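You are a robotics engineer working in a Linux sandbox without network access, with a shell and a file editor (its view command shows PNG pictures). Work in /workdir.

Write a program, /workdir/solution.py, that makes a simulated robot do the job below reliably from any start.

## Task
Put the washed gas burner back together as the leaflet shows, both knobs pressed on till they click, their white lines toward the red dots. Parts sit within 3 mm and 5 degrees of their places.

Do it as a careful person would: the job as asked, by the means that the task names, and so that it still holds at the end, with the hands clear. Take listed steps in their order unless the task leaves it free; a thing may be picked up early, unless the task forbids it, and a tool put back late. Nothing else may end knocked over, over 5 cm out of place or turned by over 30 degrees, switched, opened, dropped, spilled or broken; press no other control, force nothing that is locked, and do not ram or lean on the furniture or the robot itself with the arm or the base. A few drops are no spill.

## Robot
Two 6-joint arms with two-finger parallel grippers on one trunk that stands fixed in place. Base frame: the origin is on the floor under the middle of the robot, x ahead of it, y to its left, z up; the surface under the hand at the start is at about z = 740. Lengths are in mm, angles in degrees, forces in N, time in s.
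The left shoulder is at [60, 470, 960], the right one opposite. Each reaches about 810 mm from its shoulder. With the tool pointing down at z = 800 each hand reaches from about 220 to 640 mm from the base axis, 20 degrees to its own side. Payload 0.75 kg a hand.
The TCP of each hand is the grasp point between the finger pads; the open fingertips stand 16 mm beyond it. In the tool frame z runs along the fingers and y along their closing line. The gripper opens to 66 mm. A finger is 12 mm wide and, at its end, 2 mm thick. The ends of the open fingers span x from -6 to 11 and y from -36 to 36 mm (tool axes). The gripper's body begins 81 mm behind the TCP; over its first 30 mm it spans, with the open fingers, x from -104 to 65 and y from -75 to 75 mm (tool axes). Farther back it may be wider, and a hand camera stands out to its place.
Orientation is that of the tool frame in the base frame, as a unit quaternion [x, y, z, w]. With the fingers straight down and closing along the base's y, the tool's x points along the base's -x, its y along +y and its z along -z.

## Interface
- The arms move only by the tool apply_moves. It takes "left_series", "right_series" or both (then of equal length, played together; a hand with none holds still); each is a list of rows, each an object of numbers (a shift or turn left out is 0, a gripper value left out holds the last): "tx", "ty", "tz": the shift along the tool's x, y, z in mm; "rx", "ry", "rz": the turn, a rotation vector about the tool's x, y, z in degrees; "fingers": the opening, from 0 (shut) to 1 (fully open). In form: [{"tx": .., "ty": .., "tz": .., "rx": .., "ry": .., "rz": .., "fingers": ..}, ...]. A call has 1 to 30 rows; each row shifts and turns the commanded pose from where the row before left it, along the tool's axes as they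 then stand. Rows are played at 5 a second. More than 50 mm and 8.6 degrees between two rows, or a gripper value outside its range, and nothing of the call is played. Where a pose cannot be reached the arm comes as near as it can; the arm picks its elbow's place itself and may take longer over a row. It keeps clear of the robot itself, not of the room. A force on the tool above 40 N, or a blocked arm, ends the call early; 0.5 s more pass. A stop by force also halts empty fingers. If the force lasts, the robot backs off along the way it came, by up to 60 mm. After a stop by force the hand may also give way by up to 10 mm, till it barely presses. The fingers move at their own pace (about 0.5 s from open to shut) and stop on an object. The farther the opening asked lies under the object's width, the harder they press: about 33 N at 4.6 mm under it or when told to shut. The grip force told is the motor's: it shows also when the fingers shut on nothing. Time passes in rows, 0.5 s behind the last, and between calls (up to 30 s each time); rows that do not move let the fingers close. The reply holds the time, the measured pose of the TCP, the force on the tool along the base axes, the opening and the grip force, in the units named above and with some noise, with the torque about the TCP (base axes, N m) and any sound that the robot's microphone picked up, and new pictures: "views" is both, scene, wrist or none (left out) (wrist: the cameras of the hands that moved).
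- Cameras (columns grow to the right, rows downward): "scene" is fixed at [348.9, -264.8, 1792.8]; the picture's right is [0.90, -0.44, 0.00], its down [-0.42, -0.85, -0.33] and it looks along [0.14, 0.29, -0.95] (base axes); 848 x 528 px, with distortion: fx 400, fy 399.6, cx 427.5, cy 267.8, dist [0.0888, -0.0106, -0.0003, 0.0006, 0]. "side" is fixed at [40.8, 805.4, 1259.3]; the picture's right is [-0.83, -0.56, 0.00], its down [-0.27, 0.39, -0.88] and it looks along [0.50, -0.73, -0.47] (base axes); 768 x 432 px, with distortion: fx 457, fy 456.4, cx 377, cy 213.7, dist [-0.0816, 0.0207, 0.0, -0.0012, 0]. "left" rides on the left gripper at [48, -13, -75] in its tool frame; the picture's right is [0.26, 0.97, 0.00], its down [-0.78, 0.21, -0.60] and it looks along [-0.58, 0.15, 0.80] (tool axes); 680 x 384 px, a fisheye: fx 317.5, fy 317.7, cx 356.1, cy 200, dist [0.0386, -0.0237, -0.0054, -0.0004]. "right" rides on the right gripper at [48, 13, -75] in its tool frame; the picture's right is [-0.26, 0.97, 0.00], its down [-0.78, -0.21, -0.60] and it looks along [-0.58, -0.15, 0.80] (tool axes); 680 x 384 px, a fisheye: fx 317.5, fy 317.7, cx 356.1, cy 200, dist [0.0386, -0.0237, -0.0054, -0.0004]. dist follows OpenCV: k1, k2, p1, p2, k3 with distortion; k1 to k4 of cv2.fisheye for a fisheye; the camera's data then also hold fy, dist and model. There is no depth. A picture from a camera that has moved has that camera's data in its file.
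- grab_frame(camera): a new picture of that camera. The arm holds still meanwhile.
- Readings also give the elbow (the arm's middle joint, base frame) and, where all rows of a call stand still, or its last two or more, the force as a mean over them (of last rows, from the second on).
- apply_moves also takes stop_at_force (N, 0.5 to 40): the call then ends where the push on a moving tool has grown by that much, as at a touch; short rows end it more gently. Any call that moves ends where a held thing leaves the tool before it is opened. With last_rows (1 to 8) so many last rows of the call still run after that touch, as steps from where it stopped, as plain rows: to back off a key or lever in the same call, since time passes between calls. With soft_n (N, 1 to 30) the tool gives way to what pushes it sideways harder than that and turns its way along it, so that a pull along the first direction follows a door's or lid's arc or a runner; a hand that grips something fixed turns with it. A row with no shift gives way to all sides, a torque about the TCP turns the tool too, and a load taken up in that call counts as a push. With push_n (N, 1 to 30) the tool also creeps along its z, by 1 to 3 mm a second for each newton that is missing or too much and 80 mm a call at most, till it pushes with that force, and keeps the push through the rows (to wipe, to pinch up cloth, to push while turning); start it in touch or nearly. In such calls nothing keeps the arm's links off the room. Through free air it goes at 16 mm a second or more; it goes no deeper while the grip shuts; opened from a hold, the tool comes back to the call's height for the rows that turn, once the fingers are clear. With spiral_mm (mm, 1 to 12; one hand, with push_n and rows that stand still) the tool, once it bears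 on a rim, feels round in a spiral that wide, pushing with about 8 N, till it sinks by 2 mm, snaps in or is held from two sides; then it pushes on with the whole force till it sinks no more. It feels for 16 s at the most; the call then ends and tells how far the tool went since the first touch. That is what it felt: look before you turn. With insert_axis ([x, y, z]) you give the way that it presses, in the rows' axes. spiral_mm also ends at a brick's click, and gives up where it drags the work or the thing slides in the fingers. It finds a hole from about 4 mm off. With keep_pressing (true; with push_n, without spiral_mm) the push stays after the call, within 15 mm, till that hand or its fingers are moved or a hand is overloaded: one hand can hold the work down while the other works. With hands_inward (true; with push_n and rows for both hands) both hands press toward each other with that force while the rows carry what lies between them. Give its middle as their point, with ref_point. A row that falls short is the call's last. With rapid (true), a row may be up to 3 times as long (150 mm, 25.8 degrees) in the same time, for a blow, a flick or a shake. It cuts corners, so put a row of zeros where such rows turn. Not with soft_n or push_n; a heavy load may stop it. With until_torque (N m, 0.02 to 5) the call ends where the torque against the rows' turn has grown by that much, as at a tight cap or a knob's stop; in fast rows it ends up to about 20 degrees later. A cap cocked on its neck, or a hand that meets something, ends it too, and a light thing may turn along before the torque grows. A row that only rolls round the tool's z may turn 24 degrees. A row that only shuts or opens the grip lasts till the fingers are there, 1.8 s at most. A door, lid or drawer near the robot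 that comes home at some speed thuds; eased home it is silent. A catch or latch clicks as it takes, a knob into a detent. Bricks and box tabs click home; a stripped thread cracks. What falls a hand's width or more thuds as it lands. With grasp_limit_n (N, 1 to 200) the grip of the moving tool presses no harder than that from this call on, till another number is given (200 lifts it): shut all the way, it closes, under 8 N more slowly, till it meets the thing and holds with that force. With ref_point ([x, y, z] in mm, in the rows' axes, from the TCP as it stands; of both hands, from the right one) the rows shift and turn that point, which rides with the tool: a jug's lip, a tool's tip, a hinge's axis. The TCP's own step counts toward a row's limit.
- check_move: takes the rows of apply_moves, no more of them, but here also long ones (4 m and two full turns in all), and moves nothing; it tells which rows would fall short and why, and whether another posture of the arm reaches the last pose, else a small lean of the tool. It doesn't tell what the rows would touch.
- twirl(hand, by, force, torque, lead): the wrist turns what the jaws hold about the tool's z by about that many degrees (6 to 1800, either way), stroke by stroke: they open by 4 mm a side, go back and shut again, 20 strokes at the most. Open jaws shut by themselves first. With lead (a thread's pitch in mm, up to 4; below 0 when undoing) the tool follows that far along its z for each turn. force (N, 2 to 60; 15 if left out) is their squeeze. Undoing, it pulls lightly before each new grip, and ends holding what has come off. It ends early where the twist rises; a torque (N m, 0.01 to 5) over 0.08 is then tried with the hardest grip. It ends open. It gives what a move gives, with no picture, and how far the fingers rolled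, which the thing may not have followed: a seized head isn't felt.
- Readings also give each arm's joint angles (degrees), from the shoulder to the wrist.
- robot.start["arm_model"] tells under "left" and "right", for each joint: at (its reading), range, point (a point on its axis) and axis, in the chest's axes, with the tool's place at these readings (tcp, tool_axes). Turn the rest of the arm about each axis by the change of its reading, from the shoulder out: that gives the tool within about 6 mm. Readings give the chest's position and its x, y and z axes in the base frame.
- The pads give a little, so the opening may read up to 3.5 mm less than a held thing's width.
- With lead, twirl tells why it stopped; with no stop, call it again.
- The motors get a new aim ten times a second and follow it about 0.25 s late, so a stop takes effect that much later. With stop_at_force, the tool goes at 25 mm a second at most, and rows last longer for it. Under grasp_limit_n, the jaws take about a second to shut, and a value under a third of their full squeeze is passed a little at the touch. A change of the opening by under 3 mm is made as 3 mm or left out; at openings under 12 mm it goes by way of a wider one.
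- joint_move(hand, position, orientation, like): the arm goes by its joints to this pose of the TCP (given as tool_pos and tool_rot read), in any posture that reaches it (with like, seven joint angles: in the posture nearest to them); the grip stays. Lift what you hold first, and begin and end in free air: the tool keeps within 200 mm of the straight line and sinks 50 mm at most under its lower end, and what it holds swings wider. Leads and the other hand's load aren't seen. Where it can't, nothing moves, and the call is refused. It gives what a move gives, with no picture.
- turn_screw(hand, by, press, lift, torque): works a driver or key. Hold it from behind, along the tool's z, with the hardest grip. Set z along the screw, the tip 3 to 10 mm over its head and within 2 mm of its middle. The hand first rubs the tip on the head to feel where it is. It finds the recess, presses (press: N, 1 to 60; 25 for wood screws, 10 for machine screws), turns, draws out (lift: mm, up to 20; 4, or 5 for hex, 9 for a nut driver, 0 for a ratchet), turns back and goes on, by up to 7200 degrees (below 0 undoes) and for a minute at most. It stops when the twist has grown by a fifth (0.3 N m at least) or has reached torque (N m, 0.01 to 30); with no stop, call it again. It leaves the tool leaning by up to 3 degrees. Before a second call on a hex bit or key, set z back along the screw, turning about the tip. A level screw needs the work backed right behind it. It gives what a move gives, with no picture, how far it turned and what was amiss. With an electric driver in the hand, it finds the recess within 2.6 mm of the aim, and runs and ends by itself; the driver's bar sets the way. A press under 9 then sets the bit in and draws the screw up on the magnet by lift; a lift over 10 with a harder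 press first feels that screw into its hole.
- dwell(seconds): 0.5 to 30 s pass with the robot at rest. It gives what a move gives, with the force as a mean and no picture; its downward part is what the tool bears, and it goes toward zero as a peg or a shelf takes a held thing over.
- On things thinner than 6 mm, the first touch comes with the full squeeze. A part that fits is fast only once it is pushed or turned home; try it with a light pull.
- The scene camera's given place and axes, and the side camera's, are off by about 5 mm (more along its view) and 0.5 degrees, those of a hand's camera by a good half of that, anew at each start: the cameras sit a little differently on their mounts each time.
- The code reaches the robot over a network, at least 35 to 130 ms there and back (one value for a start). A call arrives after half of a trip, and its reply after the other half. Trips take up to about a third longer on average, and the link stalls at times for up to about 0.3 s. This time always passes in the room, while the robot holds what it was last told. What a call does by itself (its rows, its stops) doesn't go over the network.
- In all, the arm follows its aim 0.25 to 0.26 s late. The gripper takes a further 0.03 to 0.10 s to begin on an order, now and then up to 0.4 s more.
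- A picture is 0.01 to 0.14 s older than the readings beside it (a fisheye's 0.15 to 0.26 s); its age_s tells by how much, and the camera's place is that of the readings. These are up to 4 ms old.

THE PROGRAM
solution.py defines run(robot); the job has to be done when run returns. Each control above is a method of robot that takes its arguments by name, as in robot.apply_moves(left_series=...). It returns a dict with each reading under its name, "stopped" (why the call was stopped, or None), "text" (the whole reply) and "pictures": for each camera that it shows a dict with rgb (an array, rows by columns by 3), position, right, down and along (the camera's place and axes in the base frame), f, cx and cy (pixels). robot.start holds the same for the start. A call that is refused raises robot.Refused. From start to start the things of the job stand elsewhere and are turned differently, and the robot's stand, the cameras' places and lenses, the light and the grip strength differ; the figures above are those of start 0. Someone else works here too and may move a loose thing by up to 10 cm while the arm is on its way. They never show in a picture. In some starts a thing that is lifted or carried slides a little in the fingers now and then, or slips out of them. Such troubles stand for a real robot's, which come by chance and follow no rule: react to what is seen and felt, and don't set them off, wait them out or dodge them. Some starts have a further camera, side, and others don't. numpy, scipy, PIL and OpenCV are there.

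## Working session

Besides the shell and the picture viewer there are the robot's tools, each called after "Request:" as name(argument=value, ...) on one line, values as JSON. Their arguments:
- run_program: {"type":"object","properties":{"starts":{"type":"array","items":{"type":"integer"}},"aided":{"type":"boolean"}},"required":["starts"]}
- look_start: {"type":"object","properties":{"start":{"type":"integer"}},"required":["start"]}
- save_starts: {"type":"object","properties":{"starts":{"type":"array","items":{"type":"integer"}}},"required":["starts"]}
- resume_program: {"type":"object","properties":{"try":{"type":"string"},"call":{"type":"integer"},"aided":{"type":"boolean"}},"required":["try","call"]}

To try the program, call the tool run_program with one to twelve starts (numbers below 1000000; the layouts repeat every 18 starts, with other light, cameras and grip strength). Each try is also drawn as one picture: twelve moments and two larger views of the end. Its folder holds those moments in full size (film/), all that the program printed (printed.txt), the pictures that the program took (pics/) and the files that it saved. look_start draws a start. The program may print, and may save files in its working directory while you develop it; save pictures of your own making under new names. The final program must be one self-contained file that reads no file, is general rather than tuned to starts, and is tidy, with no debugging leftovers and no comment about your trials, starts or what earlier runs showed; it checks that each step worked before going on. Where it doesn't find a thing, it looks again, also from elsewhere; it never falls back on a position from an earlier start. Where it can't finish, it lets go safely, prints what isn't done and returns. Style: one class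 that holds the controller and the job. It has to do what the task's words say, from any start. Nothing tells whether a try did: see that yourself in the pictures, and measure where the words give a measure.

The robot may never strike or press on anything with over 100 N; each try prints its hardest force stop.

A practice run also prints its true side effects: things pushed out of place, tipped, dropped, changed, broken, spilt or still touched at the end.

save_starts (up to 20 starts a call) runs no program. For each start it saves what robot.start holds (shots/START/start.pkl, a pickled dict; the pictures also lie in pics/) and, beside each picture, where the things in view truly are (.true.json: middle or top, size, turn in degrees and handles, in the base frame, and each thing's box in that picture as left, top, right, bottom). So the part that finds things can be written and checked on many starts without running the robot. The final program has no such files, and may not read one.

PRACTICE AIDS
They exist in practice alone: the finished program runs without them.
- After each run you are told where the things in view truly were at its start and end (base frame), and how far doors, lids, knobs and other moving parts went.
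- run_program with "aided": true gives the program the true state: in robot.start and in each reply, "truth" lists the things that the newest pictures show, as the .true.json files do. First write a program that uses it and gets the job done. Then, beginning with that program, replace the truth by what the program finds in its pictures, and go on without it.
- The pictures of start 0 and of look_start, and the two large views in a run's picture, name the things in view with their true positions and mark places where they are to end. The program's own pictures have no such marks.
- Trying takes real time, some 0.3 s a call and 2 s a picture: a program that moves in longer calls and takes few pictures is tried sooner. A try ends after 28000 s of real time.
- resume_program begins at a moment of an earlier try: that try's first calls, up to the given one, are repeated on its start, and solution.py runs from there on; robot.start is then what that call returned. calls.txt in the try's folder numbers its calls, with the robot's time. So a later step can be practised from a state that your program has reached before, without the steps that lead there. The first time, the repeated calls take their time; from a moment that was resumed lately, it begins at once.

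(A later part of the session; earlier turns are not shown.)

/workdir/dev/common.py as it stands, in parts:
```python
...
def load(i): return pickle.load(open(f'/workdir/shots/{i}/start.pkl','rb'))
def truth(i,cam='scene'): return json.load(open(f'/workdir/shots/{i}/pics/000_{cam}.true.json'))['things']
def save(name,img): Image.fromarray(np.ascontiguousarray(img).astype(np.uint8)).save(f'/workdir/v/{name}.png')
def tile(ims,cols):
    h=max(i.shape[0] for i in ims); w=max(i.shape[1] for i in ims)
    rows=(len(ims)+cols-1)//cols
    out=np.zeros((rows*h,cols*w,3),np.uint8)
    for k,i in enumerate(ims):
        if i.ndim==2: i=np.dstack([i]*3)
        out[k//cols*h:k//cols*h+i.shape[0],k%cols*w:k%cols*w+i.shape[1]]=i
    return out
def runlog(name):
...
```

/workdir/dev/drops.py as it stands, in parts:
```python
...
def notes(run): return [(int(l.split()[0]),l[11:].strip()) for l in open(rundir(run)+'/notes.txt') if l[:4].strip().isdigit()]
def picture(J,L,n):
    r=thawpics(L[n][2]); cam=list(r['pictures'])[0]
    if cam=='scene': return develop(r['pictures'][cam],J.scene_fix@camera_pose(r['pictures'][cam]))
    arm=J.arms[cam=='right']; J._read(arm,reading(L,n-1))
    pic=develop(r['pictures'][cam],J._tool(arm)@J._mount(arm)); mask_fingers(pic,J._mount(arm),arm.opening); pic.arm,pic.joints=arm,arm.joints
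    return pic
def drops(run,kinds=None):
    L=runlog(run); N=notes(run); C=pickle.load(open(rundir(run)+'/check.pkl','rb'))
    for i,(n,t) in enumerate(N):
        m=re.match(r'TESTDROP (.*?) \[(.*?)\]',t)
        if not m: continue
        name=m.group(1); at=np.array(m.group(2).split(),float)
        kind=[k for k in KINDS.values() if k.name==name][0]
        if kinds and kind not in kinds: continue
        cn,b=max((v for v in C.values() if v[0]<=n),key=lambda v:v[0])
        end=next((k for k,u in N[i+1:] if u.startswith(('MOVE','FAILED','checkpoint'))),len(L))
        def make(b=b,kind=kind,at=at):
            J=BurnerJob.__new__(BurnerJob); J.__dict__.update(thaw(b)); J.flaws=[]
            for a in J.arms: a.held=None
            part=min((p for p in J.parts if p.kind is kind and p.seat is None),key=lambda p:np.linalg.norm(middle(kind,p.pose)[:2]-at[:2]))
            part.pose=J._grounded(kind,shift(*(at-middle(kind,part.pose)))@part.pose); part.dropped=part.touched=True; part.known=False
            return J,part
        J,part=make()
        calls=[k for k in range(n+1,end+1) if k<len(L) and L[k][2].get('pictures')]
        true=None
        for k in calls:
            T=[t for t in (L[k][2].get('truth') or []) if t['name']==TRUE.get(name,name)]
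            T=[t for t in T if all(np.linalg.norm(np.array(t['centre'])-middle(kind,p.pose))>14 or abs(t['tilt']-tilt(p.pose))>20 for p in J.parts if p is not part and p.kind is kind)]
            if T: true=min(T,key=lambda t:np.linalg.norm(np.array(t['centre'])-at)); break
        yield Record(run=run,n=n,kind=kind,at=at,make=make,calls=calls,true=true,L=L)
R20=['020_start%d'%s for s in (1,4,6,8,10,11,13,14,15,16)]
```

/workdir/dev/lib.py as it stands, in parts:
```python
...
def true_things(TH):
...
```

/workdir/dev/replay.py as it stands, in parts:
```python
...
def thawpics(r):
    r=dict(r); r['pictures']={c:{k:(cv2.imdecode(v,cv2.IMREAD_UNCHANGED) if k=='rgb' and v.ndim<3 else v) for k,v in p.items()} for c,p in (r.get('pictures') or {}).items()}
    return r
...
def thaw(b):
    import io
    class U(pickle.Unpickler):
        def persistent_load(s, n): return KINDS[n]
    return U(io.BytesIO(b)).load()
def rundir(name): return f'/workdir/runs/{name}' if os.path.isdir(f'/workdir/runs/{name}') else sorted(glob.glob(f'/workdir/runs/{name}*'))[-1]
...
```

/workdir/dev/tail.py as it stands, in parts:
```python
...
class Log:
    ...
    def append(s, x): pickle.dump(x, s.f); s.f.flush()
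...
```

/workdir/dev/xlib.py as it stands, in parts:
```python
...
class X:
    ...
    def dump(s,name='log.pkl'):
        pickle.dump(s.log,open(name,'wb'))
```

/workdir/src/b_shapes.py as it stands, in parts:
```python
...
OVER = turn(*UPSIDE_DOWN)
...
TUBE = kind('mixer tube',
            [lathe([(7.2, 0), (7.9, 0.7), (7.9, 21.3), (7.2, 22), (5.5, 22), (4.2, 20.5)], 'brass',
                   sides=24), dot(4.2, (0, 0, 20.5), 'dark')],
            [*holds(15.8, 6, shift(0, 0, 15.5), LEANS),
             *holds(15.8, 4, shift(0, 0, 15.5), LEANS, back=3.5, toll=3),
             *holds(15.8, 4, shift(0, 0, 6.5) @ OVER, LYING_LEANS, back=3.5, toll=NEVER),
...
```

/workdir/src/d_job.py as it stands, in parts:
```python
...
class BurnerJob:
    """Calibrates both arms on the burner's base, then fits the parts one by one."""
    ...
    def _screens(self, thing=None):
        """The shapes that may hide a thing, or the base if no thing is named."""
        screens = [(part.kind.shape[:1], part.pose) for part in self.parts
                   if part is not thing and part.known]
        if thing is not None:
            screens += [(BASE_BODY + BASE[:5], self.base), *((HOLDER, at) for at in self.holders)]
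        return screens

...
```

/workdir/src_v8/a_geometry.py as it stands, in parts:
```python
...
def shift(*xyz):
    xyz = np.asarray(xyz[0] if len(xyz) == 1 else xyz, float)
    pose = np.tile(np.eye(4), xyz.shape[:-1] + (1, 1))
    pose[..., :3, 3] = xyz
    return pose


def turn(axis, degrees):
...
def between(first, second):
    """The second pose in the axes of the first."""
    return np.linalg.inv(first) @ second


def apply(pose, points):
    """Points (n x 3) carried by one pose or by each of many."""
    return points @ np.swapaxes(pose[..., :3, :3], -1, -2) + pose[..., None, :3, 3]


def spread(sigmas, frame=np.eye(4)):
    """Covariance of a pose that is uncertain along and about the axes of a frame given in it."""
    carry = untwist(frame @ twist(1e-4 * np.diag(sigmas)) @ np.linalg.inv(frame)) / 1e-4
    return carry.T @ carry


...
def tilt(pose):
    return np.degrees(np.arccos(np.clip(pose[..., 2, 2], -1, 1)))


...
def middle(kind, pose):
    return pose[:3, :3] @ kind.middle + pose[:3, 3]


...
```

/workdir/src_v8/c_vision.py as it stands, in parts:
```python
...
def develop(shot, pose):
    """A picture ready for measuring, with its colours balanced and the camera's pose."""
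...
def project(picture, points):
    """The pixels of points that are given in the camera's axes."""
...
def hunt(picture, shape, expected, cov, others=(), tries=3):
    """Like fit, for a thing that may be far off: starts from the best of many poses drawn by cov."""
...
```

```bash
cd /workdir; python - <<'E'
import glob,re
for d in sorted(glob.glob('runs/019_*')+glob.glob('runs/020_*')):
    L=[re.sub(' +',' ',l.strip()) for l in open(d+'/notes.txt')]
    for i,l in enumerate(L):
        if ' _pass ' in l:
            seg=[]
            for m in L[i+1:]:
                if ' MOVE ' in m or 'SETBACK' in m: break
                if ' held ' in m or ' closed ' in m: seg.append(m)
            t=l.split(' MOVE ')[1].split(' q ')[0].split()
            h=[s.split(' held ')[1].split(' opening')[0] for s in seg if ' held ' in s]
            print(d[5:],l.split()[0],t[-6][:5],t[-4],t[-2],t[-1][:-3],'| g',' '.join(h[0].split()[1:3]) if h else '','| t',h[1] if len(h)>1 else m[-50:])
E
```

```text
019_start12 616 prong left 159 75 | g 0.95 115 | t 0.21 0.58 226 [-3.01 0.6 3.94 0.09 1.76 3.43]
019_start12 700 prong left 147 120 | g 0.95 111 | t 0.43 0.79 33 [ 4.22 -0.07 1.05 2.99 -9.02 0.63]
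019_start12 725 prong right 170 50 | g 0.83 30 | t 0.78 0.90 167 [-0.7 -3.13 0.52 -2.37 1.09 0.06]
019_start2 588 prong left 159 75 | g 0.90 90 | t 0.50 0.50 215 [ 0.65 1.46 1.15 1.02 -0.84 0.39]
019_start2 672 prong left 147 120 | g 0.81 205 | t 0.25 0.37 54 [ 2.36 -1.89 0.43 -1.47 0.07 0.05]
019_start2 696 prong right 169 44 | g 0.35 55 | t SETBACK the fingers did not close on the pan prong
019_start2 728 prong right 153 38 | g 0.95 38 | t 0.24 0.86 260 [-6.26 -4.39 -4.24 0.95 3.54 0.35]
019_start3 779 prong left 59 110 | g 0.85 97 | t 0.74 0.86 103 [ 4.79 -0.03 1.13 -0.17 -2.37 -0.16]
019_start3 804 prong right 143 150 | g 0.88 102 | t 0.29 0.95 21 [-2.67 -1.65 5.04 -0.41 2.2 -0.07]
019_start3 829 prong left 153 38 | g 0.74 35 | t 0.18 0.62 203 [ 0.39 -2.18 -3.23 -3.17 -0.06 2.58]
019_start3 916 prong left 147 120 | g 0.56 108 | t 0.71 0.71 45 [ 0.26 -0.02 0.01 0.4 2.07 -0.02]
019_start3 941 prong right 169 44 | g 0.55 51 | t 0.61 0.93 168 [ 0.87 0.36 -4.52 0.87 -1.53 -0.43]
019_start7 476 prong left 58 90 | g 0.93 101 | t 0.98 0.98 100 [ 2.2 -0.8 0.28 -0.47 -1.24 -0.53]
019_start7 500 prong right 145 150 | g 0.74 100 | t 0.90 0.90 105 [-0.37 0.19 0.25 0.25 -0.63 0.11]
019_start7 524 prong left 3 10 | g 0.76 106 | t 0.52 0.94 69 [ 1.72 -0.2 0.29 -0.2 1.97 0.24]
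019_start7 612 prong left 174 75 | g 0.57 90 | t 0.50 0.73 145 [-0.46 -3.17 0.82 -3.17 1.44 -0.67]
019_start9 658 prong left 147 120 | g 0.44 39 | t 0.66 1.00 33 [ 3.22 -0.23 1.92 0.2 -0.2 0.02]
019_start9 683 prong right 153 38 | g 1.00 32 | t 0.07 0.65 249 [-2.96 4.72 -3.97 4.93 0.63 1.93]
020_start1 657 prong left 7 28 | g left the | t 1086 SETBACK the pan prong slipped out of the hand
020_start1 677 prong left 22 20 | g left the | t 1137 SETBACK the pan prong slipped out of the hand
020_start1 697 prong left 46 20 | g 0.93 57 | t 0.79 0.96 98 [ 2.3 0.35 2.46 0.17 -1.38 0.3 ]
020_start1 817 prong left 159 75 | g 0.89 104 | t 0.42 0.57 232 [-2.71 4.38 2.58 2.83 2.19 -0.06]
020_start1 893 prong left 147 120 | g 0.98 107 | t 0.33 0.92 37 [ 3.79 0.09 0.76 1.1 -5.83 -0.17]
020_start1 918 prong right 170 50 | g 0.81 36 | t 0.91 0.91 186 [-0.94 -2.02 -0.22 -0.42 0.98 -0.03]
020_start1 1039 knob right 120 10 | g 0.87 106 | t 0.29 0.93 94 [ 3.62 -0.39 0.27 0.21 -2.24 0.13]
020_start1 1136 knob right 197 35 | g 0.93 92 | t 0.74 0.86 95 [ 0.8 3.08 -0.65 -0.37 0.83 -0.03]
020_start10 756 prong left 147 120 | g 0.94 77 | t 0.44 0.93 30 [ 4.25 -0.5 1.99 -0.06 -0.89 0.08]
020_start10 781 prong right 153 38 | g 1.00 30 | t 0.15 0.87 233 [-3.22 -2.19 -3.1 1.49 1.79 1.11]
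020_start10 886 knob right 119 0 | g 0.91 93 | t 0.55 0.86 85 [ 0.16 0.46 -2.53 -1.59 -7.79 -0.05]
020_start13 696 prong left 169 44 | g 0.97 60 | t 0.90 0.90 167 [ 0.07 2.06 -1.42 0.98 0.1 0.08]
020_start13 783 prong left 147 120 | g 0.92 110 | t 0.67 0.86 36 [ 3.89 -0.37 1.97 -0.38 -1.72 0.13]
020_start13 808 prong right 153 38 | g 1.00 31 | t 0.22 0.80 241 [-3.62 -1.04 -3.38 1.52 1. 1.32]
020_start13 1079 prong left 142 120 | g 0.55 165 | t SETBACK the fingers did not close on the pan prong
020_start13 1105 prong left 147 120 | g 0.48 148 | t SETBACK the fingers did not close on the pan prong
020_start13 1127 prong left 141 120 | g 0.56 133 | t SETBACK the fingers did not close on the pan prong
020_start13 1150 prong left 146 120 | g 0.49 162 | t SETBACK the fingers did not close on the pan prong
020_start13 1175 prong left 144 180 | g 0.51 137 | t SETBACK the fingers did not close on the pan prong
020_start13 1197 prong left 149 180 | g 0.57 138 | t SETBACK the fingers did not close on the pan prong
020_start13 1219 prong left 143 150 | g 0.56 140 | t SETBACK the fingers did not close on the pan prong
020_start13 1242 prong left 148 150 | g 0.55 141 | t SETBACK the fingers did not close on the pan prong
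020_start13 1265 prong left 140 150 | g 0.55 142 | t SETBACK the fingers did not close on the pan prong
020_start13 1288 prong left 145 150 | g 0.54 147 | t SETBACK the fingers did not close on the pan prong
020_start14 703 prong left 21 35 | g 0.96 71 | t 0.89 0.89 87 [-0.68 -0.46 1.11 -0.42 0.7 -0.1 ]
020_start14 815 prong left 5 10 | g 0.83 109 | t 0.74 0.74 137 [ 2.1 -0.54 -0.84 -0.33 -1.05 -0.23]
020_start14 988 knob right 222 42 | g 0.83 103 | t 1668 SETBACK the fingers did not close on the knob
020_start14 1012 knob right 42 35 | g 0.79 104 | t 0.88 0.88 76 [-0.86 2. 0.66 1.03 0.28 -0.01]
020_start15 517 prong left 142 120 | g 1.00 64 | t 0.33 0.94 70 [-3.17 1.03 -0.51 0.99 -3.47 -0.14]
020_start15 542 prong right 154 44 | g 0.96 73 | t 0.54 0.83 159 [-0.44 0.94 -1.5 -3.87 1.74 -0.01]
020_start15 649 prong left 147 120 | g 0.90 108 | t 0.38 0.49 43 [ 2.06 0.36 0.07 -0.02 -1.37 -0.31]
020_start15 673 prong right 48 35 | g 0.83 46 | t 0.95 0.95 105 [-1.67 0.25 -0.89 0.46 1.05 0.46]
020_start15 975 prong left 117 75 | g 0.92 102 | t 0.52 0.76 103 [-4.36 -1.3 3.38 -0.62 1.71 -0.57]
020_start15 1000 prong right 143 150 | g 0.97 101 | t 0.33 0.89 37 [ 5.25 0.93 -0.49 -0.31 -4.79 0.03]
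020_start15 1024 prong left 153 38 | g 0.89 37 | t 0.22 0.63 197 [-0.72 -4.36 1.59 -7. 2.15 1.49]
020_start15 1054 prong right 142 120 | g 0.65 192 | t 0.38 0.81 32 [ 4.86 -0.04 -2.48 0.19 0.04 0.17]
020_start15 1078 prong left 153 38 | g 0.72 32 | t 0.15 0.94 195 [-2.51 4.55 2.12 -0.76 2.12 -0.18]
020_start15 1107 prong right 142 120 | g 0.90 197 | t 0.80 0.80 25 [ 0.81 0.13 -0.61 0.01 -0.07 0.04]
020_start15 1131 prong left 153 38 | g 0.80 25 | t 0.86 0.86 205 [-0.8 0.71 0.77 0.21 0.73 0.39]
020_start15 1164 prong right 142 120 | g 0.55 158 | t 0.77 0.77 26 [ 0.32 -0.15 -0.35 -0.01 0. -0.02]
020_start15 1190 prong left 153 38 | g 0.80 25 | t 0.26 0.94 198 [-0.97 4.59 0.68 0.21 1.58 0.47]
020_start15 1219 prong right 142 120 | g 0.89 198 | t 0.76 0.76 21 [ 0.36 -0.23 -0.37 -0.04 0. -0.05]
020_start15 1243 prong left 153 38 | g 0.76 21 | t 0.27 0.87 192 [-0.91 4.89 0.17 -0.43 1.15 1.48]
020_start16 614 prong left 11 54 | g 0.89 89 | t 0.80 0.93 141 [ 1.81 -0.23 3.67 -0.2 -1.87 -0.54]
020_start16 697 prong left 147 120 | g 0.92 89 | t 0.37 1.00 30 [ 4.19 -0.37 2.18 -0.28 -1.75 0.06]
020_start16 723 prong right 169 44 | g 1.00 30 | t 0.94 0.94 158 [ 0.19 -0.87 -1.73 0.46 -0.58 -0.17]
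020_start6 675 prong left 147 120 | g 0.89 123 | t 0.42 0.90 39 [ 4.12 -0.3 2.16 0.07 -2.29 0.04]
020_start6 700 prong right 153 38 | g 1.00 39 | t 0.25 0.79 243 [-4.15 -1.47 -3.83 1.73 1.1 1.06]
020_start8 571 prong left 142 120 | g 0.96 119 | t 0.99 0.99 73 [ 0.61 0.1 -0.73 0.82 0.46 0.02]
020_start8 596 prong right 153 38 | g 0.97 72 | t 0.30 0.87 247 [-0.9 -0.2 -3. -0.83 0.01 0.29]
020_start8 756 prong left 118 90 | g 1.00 91 | t 0.79 1.00 105 [-0.39 -0.16 4.19 -0.05 -0.64 -0.2 ]
020_start8 781 prong right 143 150 | g 0.95 103 | t SETBACK the fingers did not close on the pan prong
020_start8 804 prong right 147 120 | g 0.94 104 | t 0.45 0.84 32 [ 1.34 0.13 2.06 0.19 -2.29 0.19]
020_start8 826 prong left 153 38 | g 0.69 39 | t 0.16 0.89 222 [-3.85 -3.68 -0.31 0.07 2.21 -0.04]
020_start8 909 prong left 147 120 | g 0.99 105 | t 0.60 0.78 40 [ 1.8 -0.36 -0.16 -0.84 -2.48 -0.41]
020_start8 934 prong right 169 44 | g 1.00 37 | t 0.94 0.94 170 [ 0.26 0.17 -0.93 0.63 -0.68 0. ]
020_start8 1025 knob right 149 20 | g 0.97 94 | t 0.57 0.83 87 [ 4.55 8.68 -11.21 -7.75 1.74 -0.11]
```

```bash
cd /workdir; for d in runs/018_* runs/019_* runs/020_*; do grep -H -A14 "slipped out" $d/notes.txt | grep -E "slipped|TRUTH|sought" | sed 's/runs\///; s/\/notes.txt//; s/  */ /g' | cut -c1-130; done | head -70
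```

```text
019_start0: 102 220 SETBACK the mixer tube slipped out of the hand
019_start0: 327 488 SETBACK the flame ring slipped out of the hand
019_start13: 415 612 SETBACK the pan prong slipped out of the hand
019_start2: 183 334 SETBACK the burner head slipped out of the hand
019_start3: 560 710 SETBACK the burner crown slipped out of the hand
020_start1: 83 215 SETBACK the drip bowl slipped out of the hand
020_start1: 213 406 SETBACK the mixer tube slipped out of the hand
020_start1: 373 691 SETBACK the flame ring slipped out of the hand
020_start1: 658 1086 SETBACK the pan prong slipped out of the hand
020_start1: 678 1137 SETBACK the pan prong slipped out of the hand
020_start10: 277 524 SETBACK the mixer tube slipped out of the hand
020_start10: 298 568 SETBACK the mixer tube slipped out of the hand
020_start11: 405 635 SETBACK the burner crown slipped out of the hand
020_start11: 425 683 SETBACK the burner crown slipped out of the hand
020_start11: 489 789 SETBACK the burner cap slipped out of the hand
020_start13: 401 652 SETBACK the burner crown slipped out of the hand
```

```bash
cd /workdir; dev/x <<'E'
for i in range(18):
    B,TH=true_things(truth(i))
    tr=[t for t in truth(i) if 'tray' in t['name']]
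    print(i,'base',B[:2,3].round(),[(T[:3,3].round().tolist(),round(np.linalg.norm(T[:2,3]-(60,470)))) for k,T in TH if k is TUBE],[t['centre'][:2] for t in tr])
E
```

```text
0 base [545.  70.] [([437.0, 372.0, 744.0], 390), ([580.0, 477.0, 744.0], 520)] [[523.0, -261.0], [501.0, 352.0]]
1 base [486.  95.] [([331.0, 425.0, 744.0], 275), ([626.0, 351.0, 740.0], 578)] [[450.0, 400.0], [450.0, -191.0]]
2 base [558. -58.] [([595.0, 342.0, 744.0], 550), ([634.0, 365.0, 744.0], 584)] []
3 base [494.  -8.] [([437.0, 370.0, 744.0], 390), ([556.0, 371.0, 744.0], 506)] [[444.0, 288.0], [446.0, -283.0]]
4 base [494. 112.] [([540.0, 495.0, 744.0], 481), ([587.0, 512.0, 744.0], 529)] [[499.0, -211.0], [500.0, 400.0]]
5 base [508.   2.] [([542.0, 357.0, 744.0], 495), ([622.0, 376.0, 744.0], 570)] [[500.0, -280.0], [496.0, 287.0]]
6 base [489. -48.] [([329.0, 289.0, 744.0], 324), ([538.0, 343.0, 744.0], 495)] [[435.0, 252.0]]
7 base [494. 109.] [([467.0, 493.0, 744.0], 408), ([538.0, 489.0, 744.0], 478)] [[459.0, 405.0], [469.0, -179.0]]
8 base [484.  54.] [([490.0, 445.0, 744.0], 431), ([697.0, 283.0, 740.0], 664)] [[450.0, 350.0], [456.0, -249.0]]
9 base [462. -55.] [([443.0, 328.0, 744.0], 408), ([544.0, 104.0, 740.0], 607)] [[453.0, 256.0], [447.0, -370.0]]
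10 base [469. -33.] [([486.0, 346.0, 744.0], 444), ([709.0, 258.0, 740.0], 683)] [[444.0, 251.0], [456.0, -366.0]]
11 base [587.  65.] [([480.0, 370.0, 744.0], 432), ([637.0, 442.0, 744.0], 578)] [[564.0, 345.0], [555.0, -234.0]]
12 base [488.  99.] [([357.0, 429.0, 744.0], 300), ([677.0, 428.0, 740.0], 618)] [[444.0, 403.0], [458.0, -185.0]]
13 base [480. -36.] [([483.0, 347.0, 744.0], 441), ([582.0, 322.0, 744.0], 543)] [[446.0, 251.0], [470.0, -354.0]]
14 base [441. 133.] [([332.0, 291.0, 744.0], 326), ([628.0, 429.0, 740.0], 569)] [[450.0, 400.0], [467.0, -180.0]]
15 base [462.  57.] [([412.0, 360.0, 744.0], 369), ([657.0, 373.0, 740.0], 605)] [[450.0, -230.0], [453.0, 337.0]]
16 base [449.  61.] [([487.0, 449.0, 744.0], 428), ([623.0, 479.0, 740.0], 563)] [[441.0, 357.0], [451.0, -258.0]]
17 base [489. -35.] [([387.0, 295.0, 744.0], 371), ([690.0, 222.0, 740.0], 677)] [[449.0, 270.0], [450.0, -330.0]]
```

```bash
cd /workdir; dev/c 020_start10 255 345 | cut -c1-140; dev/c 020_start1 200 262 | cut -c1-140;  dev/c 019_start0 95 135 | cut -c1-140
```

```text
 256 480 held 0.98 0.98 54 [-0.09 0.08 0.44 -0.01 0.05 -0. ] opening 14.70
 257 483 TESTDROP mixer tube [698.24 244.15 799.82] 28.44
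 258 484 SETBACK test drop
 260 488 sought mixer tube True 0.90 [715.92 270.92 748.63] [-0.96 0.28 -0. ]
 262 494 sought mixer tube True 0.94 [716.2 271.11 748.63] [ 0.96 -0.28 0.01]
 262 494 TRUTH [711.0, 280.0, 747.0] tilt 90 yaw -106.00 est [716.2 271.11 748.63] 89.65 [ 0.96 -0.28 0.01]
 262 494 sits -74.95 [220.13 308.82 -81.93] 89.65 76.65
 262 494 MOVE mixer tube _pick left 27.28 761 126.00 q [-22.71 45.47 77.29 38.5 26.4 -47.6 ]
 275 521 creep [1.66 0.69 1.45] stalled 1.06 push 4.80 (9)
 276 522 closed 14.70 15.80
 277 524 !! ['stopped in row 5 (left hand): the held thing left the tool; the commanded pose is now the measured one']
 277 524 SETBACK the mixer tube slipped out of the hand
 280 528 sought mixer tube True 0.94 [675.2 234.09 748.22] [-0.48 -0.88 -0. ]
 285 544 sought mixer tube True 0.83 [676.66 232.13 747.72] [ 0.48 0.88 -0. ]
 285 544 TRUTH [672.0, 241.0, 747.0] tilt 90 yaw 152.00 est [676.66 232.13 747.72] 90.11 [ 0.48 0.88 -0. ]
 285 544 sits -75.77 [188.41 255.54 -82.74] 90.11 154.20
 285 544 MOVE mixer tube _pick left 17.54 899 90.00 q [-34.26 50.37 67.4 46.11 48.92 -76. ]
 296 565 creep [-0.33 -0.23 -0.62] stalled 0.00 push 3.80 (8)
 297 566 closed 21.70 22
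 298 568 !! ['stopped in row 5 (left hand): the held thing left the tool; the commanded pose is now the measured one']
 298 568 SETBACK the mixer tube slipped out of the hand
 302 578 sought mixer tube True 0.80 [659.03 228.29 746.85] [ 0.53 0.85 -0.06]
 304 590 sought mixer tube True 0.91 [663.13 227.09 748.39] [ 0.54 0.84 -0.05]
 304 590 TRUTH [658.0, 235.0, 747.0] tilt 90 yaw 150.00 est [663.13 227.09 748.39] 92.84 [ 0.54 0.84 -0.05]
 304 590 sits -74.62 [174.47 250.24 -81.55] 92.84 150.06
 304 590 MOVE mixer tube _pick left 21.09 849 90.00 q [ -4.86 57.04 54.91 -42.79 65.59 98.8 ]
 315 610 creep [-0.23 0.53 0.42] stalled 0.00 push 3.30 (8)
 316 611 closed 21.70 22
 318 613 held 1.00 1.00 44 [-0.02 0.13 0.11 -0.17 -0.13 -0.01] opening 21.70
 318 613 MOVE mixer tube _set_down left 12.46 849 90.00 q [-18.81 56.58 52.31 -10.4 49.21 24.8 ]
 320 618 held 1.00 1.00 43 [-0.03 -0.01 -0. -0.05 -0.05 -0. ] opening 21.70
 326 623 creep [ 0.75 -1.1 1.59] stalled 3.08 push 6.70 (6)
 331 629 TRUTH [443.0, 248.0, 751.0] tilt 90 yaw 119.00 est [447.82 242.43 752.21] 89.97 [0.88 0.48 0. ]
 331 629 MOVE mixer tube _pick left 8.39 568 54.00 q [-34.93 43.23 68.49 8.23 88.37 29. ]
 211 403 creep [-0.83 -0.02 -0.75] stalled 0.00 push 2.70 (8)
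 212 404 closed 14.70 15.80
 213 406 !! ['stopped in row 5 (left hand): the held thing left the tool; the commanded pose is now the measured one']
 213 406 SETBACK the mixer tube slipped out of the hand
 216 414 sought mixer tube True 0.94 [626.62 353.87 751.14] [-0. 0.01 -1. ]
 218 425 sought mixer tube True 0.92 [627.04 353.45 751.23] [ 0. 0.01 -1. ]
 218 425 TRUTH [628.0, 352.0, 751.0] tilt 0 yaw 160.00 est [627.04 353.45 751.23] 179.28 [ 0. 0.01 -1. ]
 218 425 sits -68.08 [127.81 249.6 -68.12] 179.28 -11.66
 218 425 MOVE mixer tube _pick left 22.34 648 160.00 q [-23.63 40.65 76.6 28.39 53.18 -77.4 ]
 229 445 creep [-0.1 -0.62 -0.21] stalled 0.00 push 2.10 (8)
 230 446 closed 14.00 15.80
 232 448 held 0.98 0.98 42 [ 0. -0.03 -0.72 0.06 -0.35 0.01] opening 14.00
 233 452 TESTDROP mixer tube [658.77 354.25 867.41] 114.61
 234 454 SETBACK test drop
 237 464 sought mixer tube False 0.68 [658.77 354.25 751.51] [ 0.79 0.44 -0.42]
 243 494 sought mixer tube True 0.84 [304.17 400.34 752.1 ] [-0.68 0.74 -0. ]
 245 506 sought mixer tube True 0.89 [303.35 400.56 752.12] [-0.69 0.73 -0. ]
 245 506 TRUTH [305.0, 400.0, 751.0] tilt 90 yaw 43.00 est [303.35 400.56 752.12] 90.01 [-0.69 0.73 -0. ]
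 245 506 sits -71.25 [-189.94 271.87 -78.22] 90.01 -133.46
 245 506 MOVE mixer tube _pick left 25.64 775 90.00 q [ 13.32 -0.04 145.89 -36.6 42.21 123.8 ]
 256 526 creep [-1.32 0.32 0.17] stalled 0.00 push 2.80 (8)
 257 527 closed 14.70 15.80
 259 529 held 0.94 0.94 51 [-0.04 0.45 -0.85 0.36 0.08 -0. ] opening 14.70
 259 529 MOVE mixer tube _set_down left 12.63 775 90.00 q [ -7.4 12.14 134.38 -15.2 43.67 52.7 ]
 261 537 held 1.00 1.00 51 [ 0.06 0.01 0. 0.04 -0.05 0.01] opening 14.70
 98 214 creep [-0.35 0.7 0.54] stalled 0.00 push 3.10 (4)
 99 216 closed 14.00 15.80
 101 217 held 0.95 0.95 56 [-0.54 -0.14 0.27 0.03 0.09 -0. ] opening 14.00
 101 217 MOVE mixer tube _put left 3.22 183 28.00 q [ -2.97 35.14 94.38 -24.5 73.52 143. ]
 102 220 !! ['stopped in row 9 (left hand): the held thing left the tool; the commanded pose is now the measured one']
 102 220 SETBACK the mixer tube slipped out of the hand
 105 226 sits -85.99 [-121.63 292.67 -86.83] 6.07 1.94
 105 226 MOVE mixer tube _pick left 5.95 189 28.00 q [-22.16 10.42 125.51 24.61 33.81 115.8 ]
 117 247 creep [-0.6 0.45 -0.14] stalled 0.00 push 4.00 (8)
 118 248 closed 14.80 15.80
 120 250 held 0.75 0.89 55 [-0.38 0.23 1.39 3.21 2.43 0. ] opening 14.80
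 120 250 MOVE mixer tube _put left 3.39 189 28.00 q [ -5.89 17.62 130.98 -78.4 23.89 108.3 ]
 122 256 held 0.93 0.93 45 [-0.14 0.14 0.01 0.14 -0. -0. ] opening 14.80
 134 266 creep [ 0.5 -0.62 -0.04] stalled 3.09 push 11.20 (11)
 134 266 inserted 0 [0. 0.] [ 0.52 -0.6 -0.04 0.12 0.31 -0.06] False
 135 266 held 0.95 0.95 43 [-0.12 0.28 0.2 0.06 0.08 0. ] opening 14.80
 135 266 sits 0.14 [ 0.47 -0.42 0.09] 0.41 -0.04
```

```bash
cd /workdir; cat > dev/ends.py <<'E'
from drops import *
def ends():
    out=[]
    for run in R20:
        L=runlog(run); f=open(rundir(run)+'/ends.pks','rb'); seen={}
        while True:
            try: n,pose,cam,flip,q=pickle.load(f)
            except EOFError: break
            m=middle(TUBE,pose); key=(n,tuple((m/25).round()))
            T=[t for t in (L[n][2].get('truth') or []) if t['name']=='mixer tube' and np.linalg.norm(np.array(t['centre'])-m)<14]
            if T and (key not in seen or q>seen[key].q): seen[key]=Record(run=run,n=n,pose=pose,cam=cam,flip=flip,q=q,true=T[0])
        for e in seen.values():
            r=thawpics(L[e.n][2]); c=list(r['pictures'])[0]
            if c=='scene' or abs(min(tilt(e.pose),180-tilt(e.pose))-min(e.true['tilt'],180-e.true['tilt']))>15: continue
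            pic=develop(r['pictures'][c],e.cam); e.pic=pic; out.append(e)
    return out
def crop(e,pose=None,size=17,z=120):
    pose=e.pose if pose is None else pose
    c=apply(between(e.pic.pose,pose),np.array([(0,0,11.)]))[0]; uv=project(e.pic,c); r=size*317/np.linalg.norm(c)
    M=np.array([[z/2/r,0,z/2-uv[0]*z/2/r],[0,z/2/r,z/2-uv[1]*z/2/r]])
    return cv2.warpAffine((255*np.clip(e.pic.rgb/255,0,1)**0.8).astype(np.uint8),M,(z,z),flags=cv2.INTER_CUBIC)
E
dev/x <<'E'
from ends import *
E=ends()
for e in E: e.pic.tones=None
pickle.dump(E,open('/tmp/ends.pkl','wb'))
import collections
print(collections.Counter((e.run[4:],e.true['tilt']) for e in E))
ims=[]
for t in (0,180):
    S=[e for e in E if abs(e.true['tilt']-t)<10 and e.pose[2,3]<800]
    S=S[::max(1,len(S)//33)][:33]
    for e in S:
        im=crop(e); cv2.putText(im,'%s %d'%(e.run[9:],e.n),(2,10),0,0.35,(0,0,255),1); ims.append(im)
    ims+=[np.zeros((120,120,3),np.uint8)]*(-len(ims)%11)
save('f',tile(ims,11))
E
```

```text
Counter({('start10', 90): 18, ('start8', 90): 16, ('start1', 0): 11, ('start13', 90): 10, ('start15', 0): 9, ('start1', 90): 8, ('start4', 0): 8, ('start6', 0): 8, ('start6', 90): 8, ('start11', 0): 8, ('start14', 90): 8, ('start8', 0): 7, ('start10', 0): 7, ('start13', 0): 7, ('start14', 0): 7, ('start16', 0): 7, ('start11', 90): 6, ('start15', 90): 6, ('start16', 90): 6, ('start4', 90): 3})
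```

View /workdir/v/f.png

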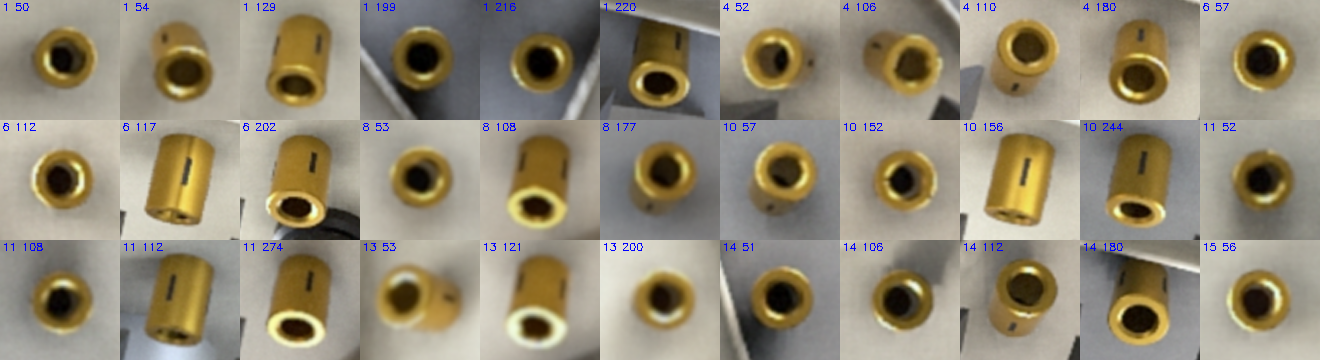

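```bash
cd /workdir; dev/x <<'E'
from ends import *
E=pickle.load(open('/tmp/ends.pkl','rb'))
def unwrap(e,pose):
    eye=between(pose,e.pic.pose)[:3,3]; a0=np.arctan2(eye[1],eye[0])
    z,a=np.meshgrid(np.arange(24,-2,-0.2),a0+np.radians(np.arange(-75,75,1.5)),indexing='ij')
    P=np.stack([7.9*np.cos(a),7.9*np.sin(a),z],-1)
    uv=project(e.pic,apply(between(e.pic.pose,pose),P.reshape(-1,3))).reshape(*z.shape,2).astype(np.float32)
    im=np.clip(cv2.remap(e.pic.rgb,uv,None,cv2.INTER_CUBIC),0,255).astype(np.uint8)
    for zz in (0,11,22): im[int((24-zz)/0.2),:8]=(255,0,0); im[int((24-zz)/0.2),-8:]=(255,0,0)
    return im,np.degrees(np.arctan2(np.hypot(*eye[:2]),eye[2]-11))
ims=[]
for t in (0,90):
  n=0
  for e in E:
    if abs(e.true['tilt']-t)<10:
        pose=e.pose if t or tilt(e.pose)<90 else e.pose@shift(0,0,22)@OVER
        im,ang=unwrap(e,pose)
        if 35<ang<145 and n<(26 if t==0 else 52):
            n+=1; cv2.putText(im,'%s %d %d'%(e.run[9:],e.n,ang),(2,8),0,0.3,(0,0,255),1); ims.append(im)
  ims+=[np.zeros_like(ims[0])]*(-len(ims)%13)
save('f',tile(ims,13))
E
```

```text
(no output)
```

View /workdir/v/f.png

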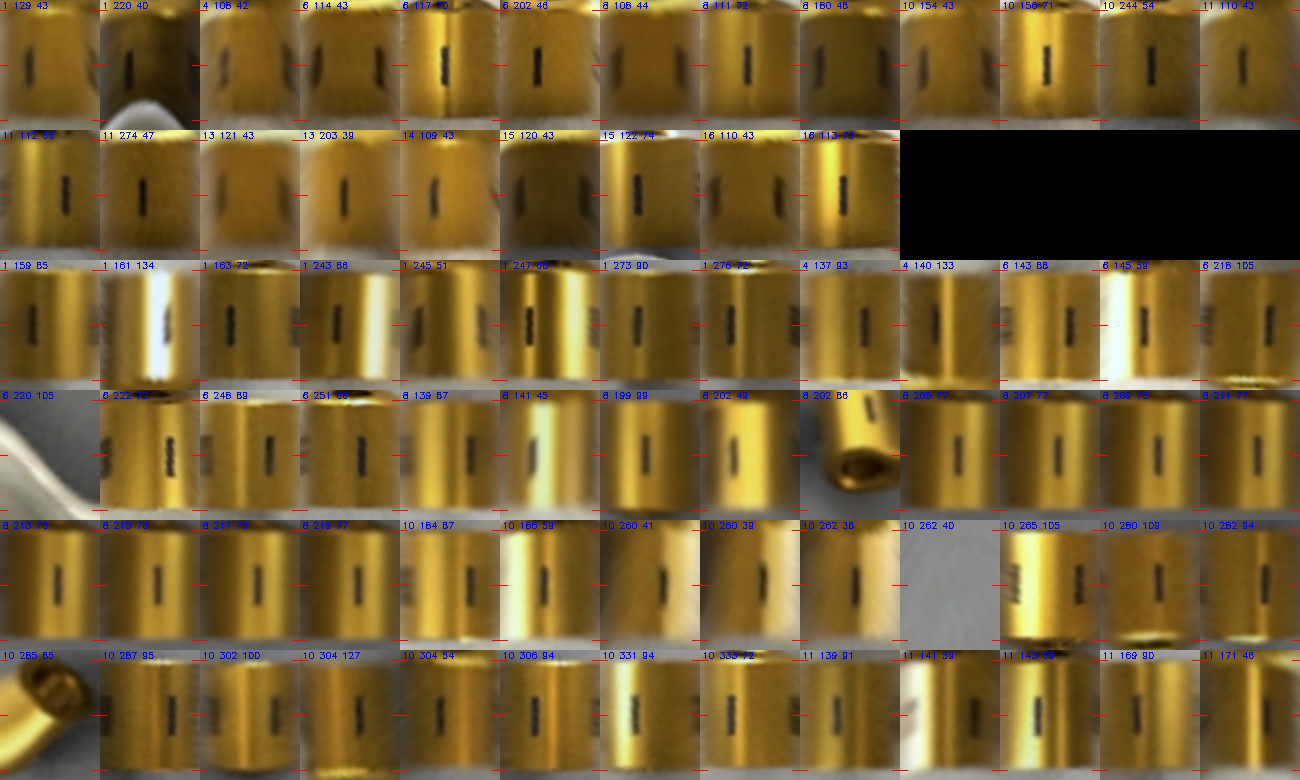

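```bash
cd /workdir; cat >> dev/ends.py <<'E'
FLIP=shift(0,0,22)@OVER
def face(pic,pose,size=9.5,z=96):
    """The end at z=22 of the pose, rectified; the eye is toward the bottom of the picture."""
    eye=between(pose,pic.pose)[:3,3]-(0,0,22); a0=np.degrees(np.arctan2(eye[1],eye[0]))
    g=np.linspace(-size,size,z); X,Y=np.meshgrid(g,g,indexing='ij')
    P=np.stack([X,Y,22+0*X],-1).reshape(-1,3)
    uv=project(pic,apply(between(pic.pose,pose@turn('z',a0)),P)).reshape(z,z,2).astype(np.float32)
    return cv2.remap(pic.rgb,uv,None,cv2.INTER_CUBIC),np.degrees(np.arccos(eye[2]/np.linalg.norm(eye))),np.linalg.norm(eye)
E
dev/x <<'E'
from ends import *
E=pickle.load(open('/tmp/ends.pkl','rb'))
F=[]
for e in E:
    if e.q<0.8: continue
    if e.true['tilt']<10: real=e.pose if tilt(e.pose)<90 else e.pose@FLIP
    elif e.flip==1: real=e.pose@FLIP
    else: continue
    for end,pose in (('top',real),('bot',real@FLIP)):
        im,ang,d=face(e.pic,pose)
        if ang<62: F.append(Record(end=end,pic=e.pic,pose=pose,run=e.run,n=e.n,lying=e.true['tilt']>10))
# seated tubes, upside down or not
for run in R20:
    L=runlog(run); C=pickle.load(open(rundir(run)+'/check.pkl','rb'))
    if 1 not in C: continue
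    n1=C[1][0]; n2=C[2][0] if 2 in C else n1+1
    J=BurnerJob.__new__(BurnerJob); J.__dict__.update(thaw(C[2 if 2 in C else 1][1]))
    for k in range(n1-3,n2+1):
        r=L[k][2]
        if not r.get('pictures') or 'scene' in r['pictures']: continue
        pic=picture(J,L,k)
        for p in J.parts:
            if p.kind is TUBE and p.seat is not None:
                T=[t for t in r['truth'] if t['name']=='mixer tube' and np.linalg.norm(np.array(t['centre'])-middle(TUBE,p.pose))<12]
                if not T or T[0]['tilt'] not in (0,1,179,180): continue
                res=hunt(pic,TUBE.shape,p.pose,spread([2,2,1,1,1,1]),J._screens(p))
                if res.quality>0.75 and res.count>30:
                    im,ang,d=face(pic,res.pose)
                    if ang<62 and d<260: F.append(Record(end='bot' if T[0]['tilt']>90 else 'top',pic=pic,pose=res.pose,run=run,n=k,lying=False))
for f in F: f.pic=Record(**{k:v for k,v in vars(f.pic).items() if k not in('tones','arm')})
pickle.dump(F,open('/tmp/faces.pkl','wb'))
ims=[]
for end in ('top','bot'):
    S=sorted([f for f in F if f.end==end],key=lambda f:face(f.pic,f.pose)[1]); print(end,len(S))
    for f in S[::len(S)//56+1]:
        im,ang,d=face(f.pic,f.pose); im=np.clip(im,0,255).astype(np.uint8); cv2.putText(im,'%s%s %d %d'%('L' if f.lying else '',f.run[9:],ang,d),(1,8),0,0.3,(0,0,255),1); ims.append(im)
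    ims+=[np.zeros_like(ims[0])]*(-len(ims)%14)
save('f',tile(ims,14))
E
```

```text
top 76
bot 23
```

View /workdir/v/f.png

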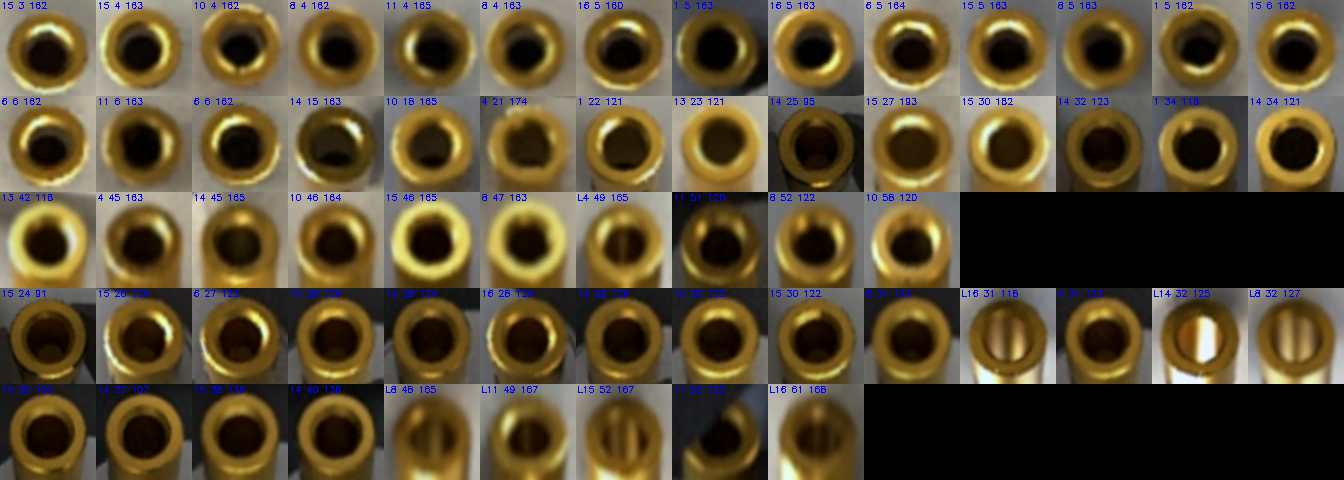

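```bash
cd /workdir; dev/x <<'E'
from ends import *
F=pickle.load(open('/tmp/faces.pkl','rb'))
ims=[]
for end in ('top','bot'):
    S=sorted([f for f in F if f.end==end and 22<face(f.pic,f.pose)[1]<42 and face(f.pic,f.pose)[2]<140],key=lambda f:(f.pose[2,3]<800,face(f.pic,f.pose)[2]))
    print(end,[(f.run[9:],f.n,round(f.pose[2,3])) for f in S])
    for f in S[:12]:
        im,ang,d=face(f.pic,f.pose,z=220); im=(255*np.clip(im/np.percentile(im,97),0,1)**0.7).astype(np.uint8); cv2.putText(im,'%s %s %d a%d d%d'%(end,f.run[9:],f.n,ang,d),(1,12),0,0.4,(0,0,255),1); ims.append(im)
    ims+=[np.zeros_like(ims[0])]*(-len(ims)%6)
save('f',tile(ims,6))
E
```

```text
top [('14', 256, 830), ('14', 260, 831), ('16', 195, 740), ('15', 209, 745), ('1', 202, 740), ('13', 124, 744), ('14', 180, 741), ('1', 132, 744), ('4', 180, 744), ('14', 112, 744), ('4', 110, 743)]
bot [('15', 257, 830), ('15', 257, 830), ('14', 256, 830), ('15', 204, 830), ('16', 190, 831), ('10', 239, 830), ('15', 261, 831), ('4', 175, 830), ('6', 196, 830), ('14', 175, 830), ('8', 175, 830), ('15', 245, 830), ('14', 243, 830), ('15', 261, 830), ('14', 260, 830), ('16', 145, 752), ('14', 145, 753), ('8', 143, 752)]
```

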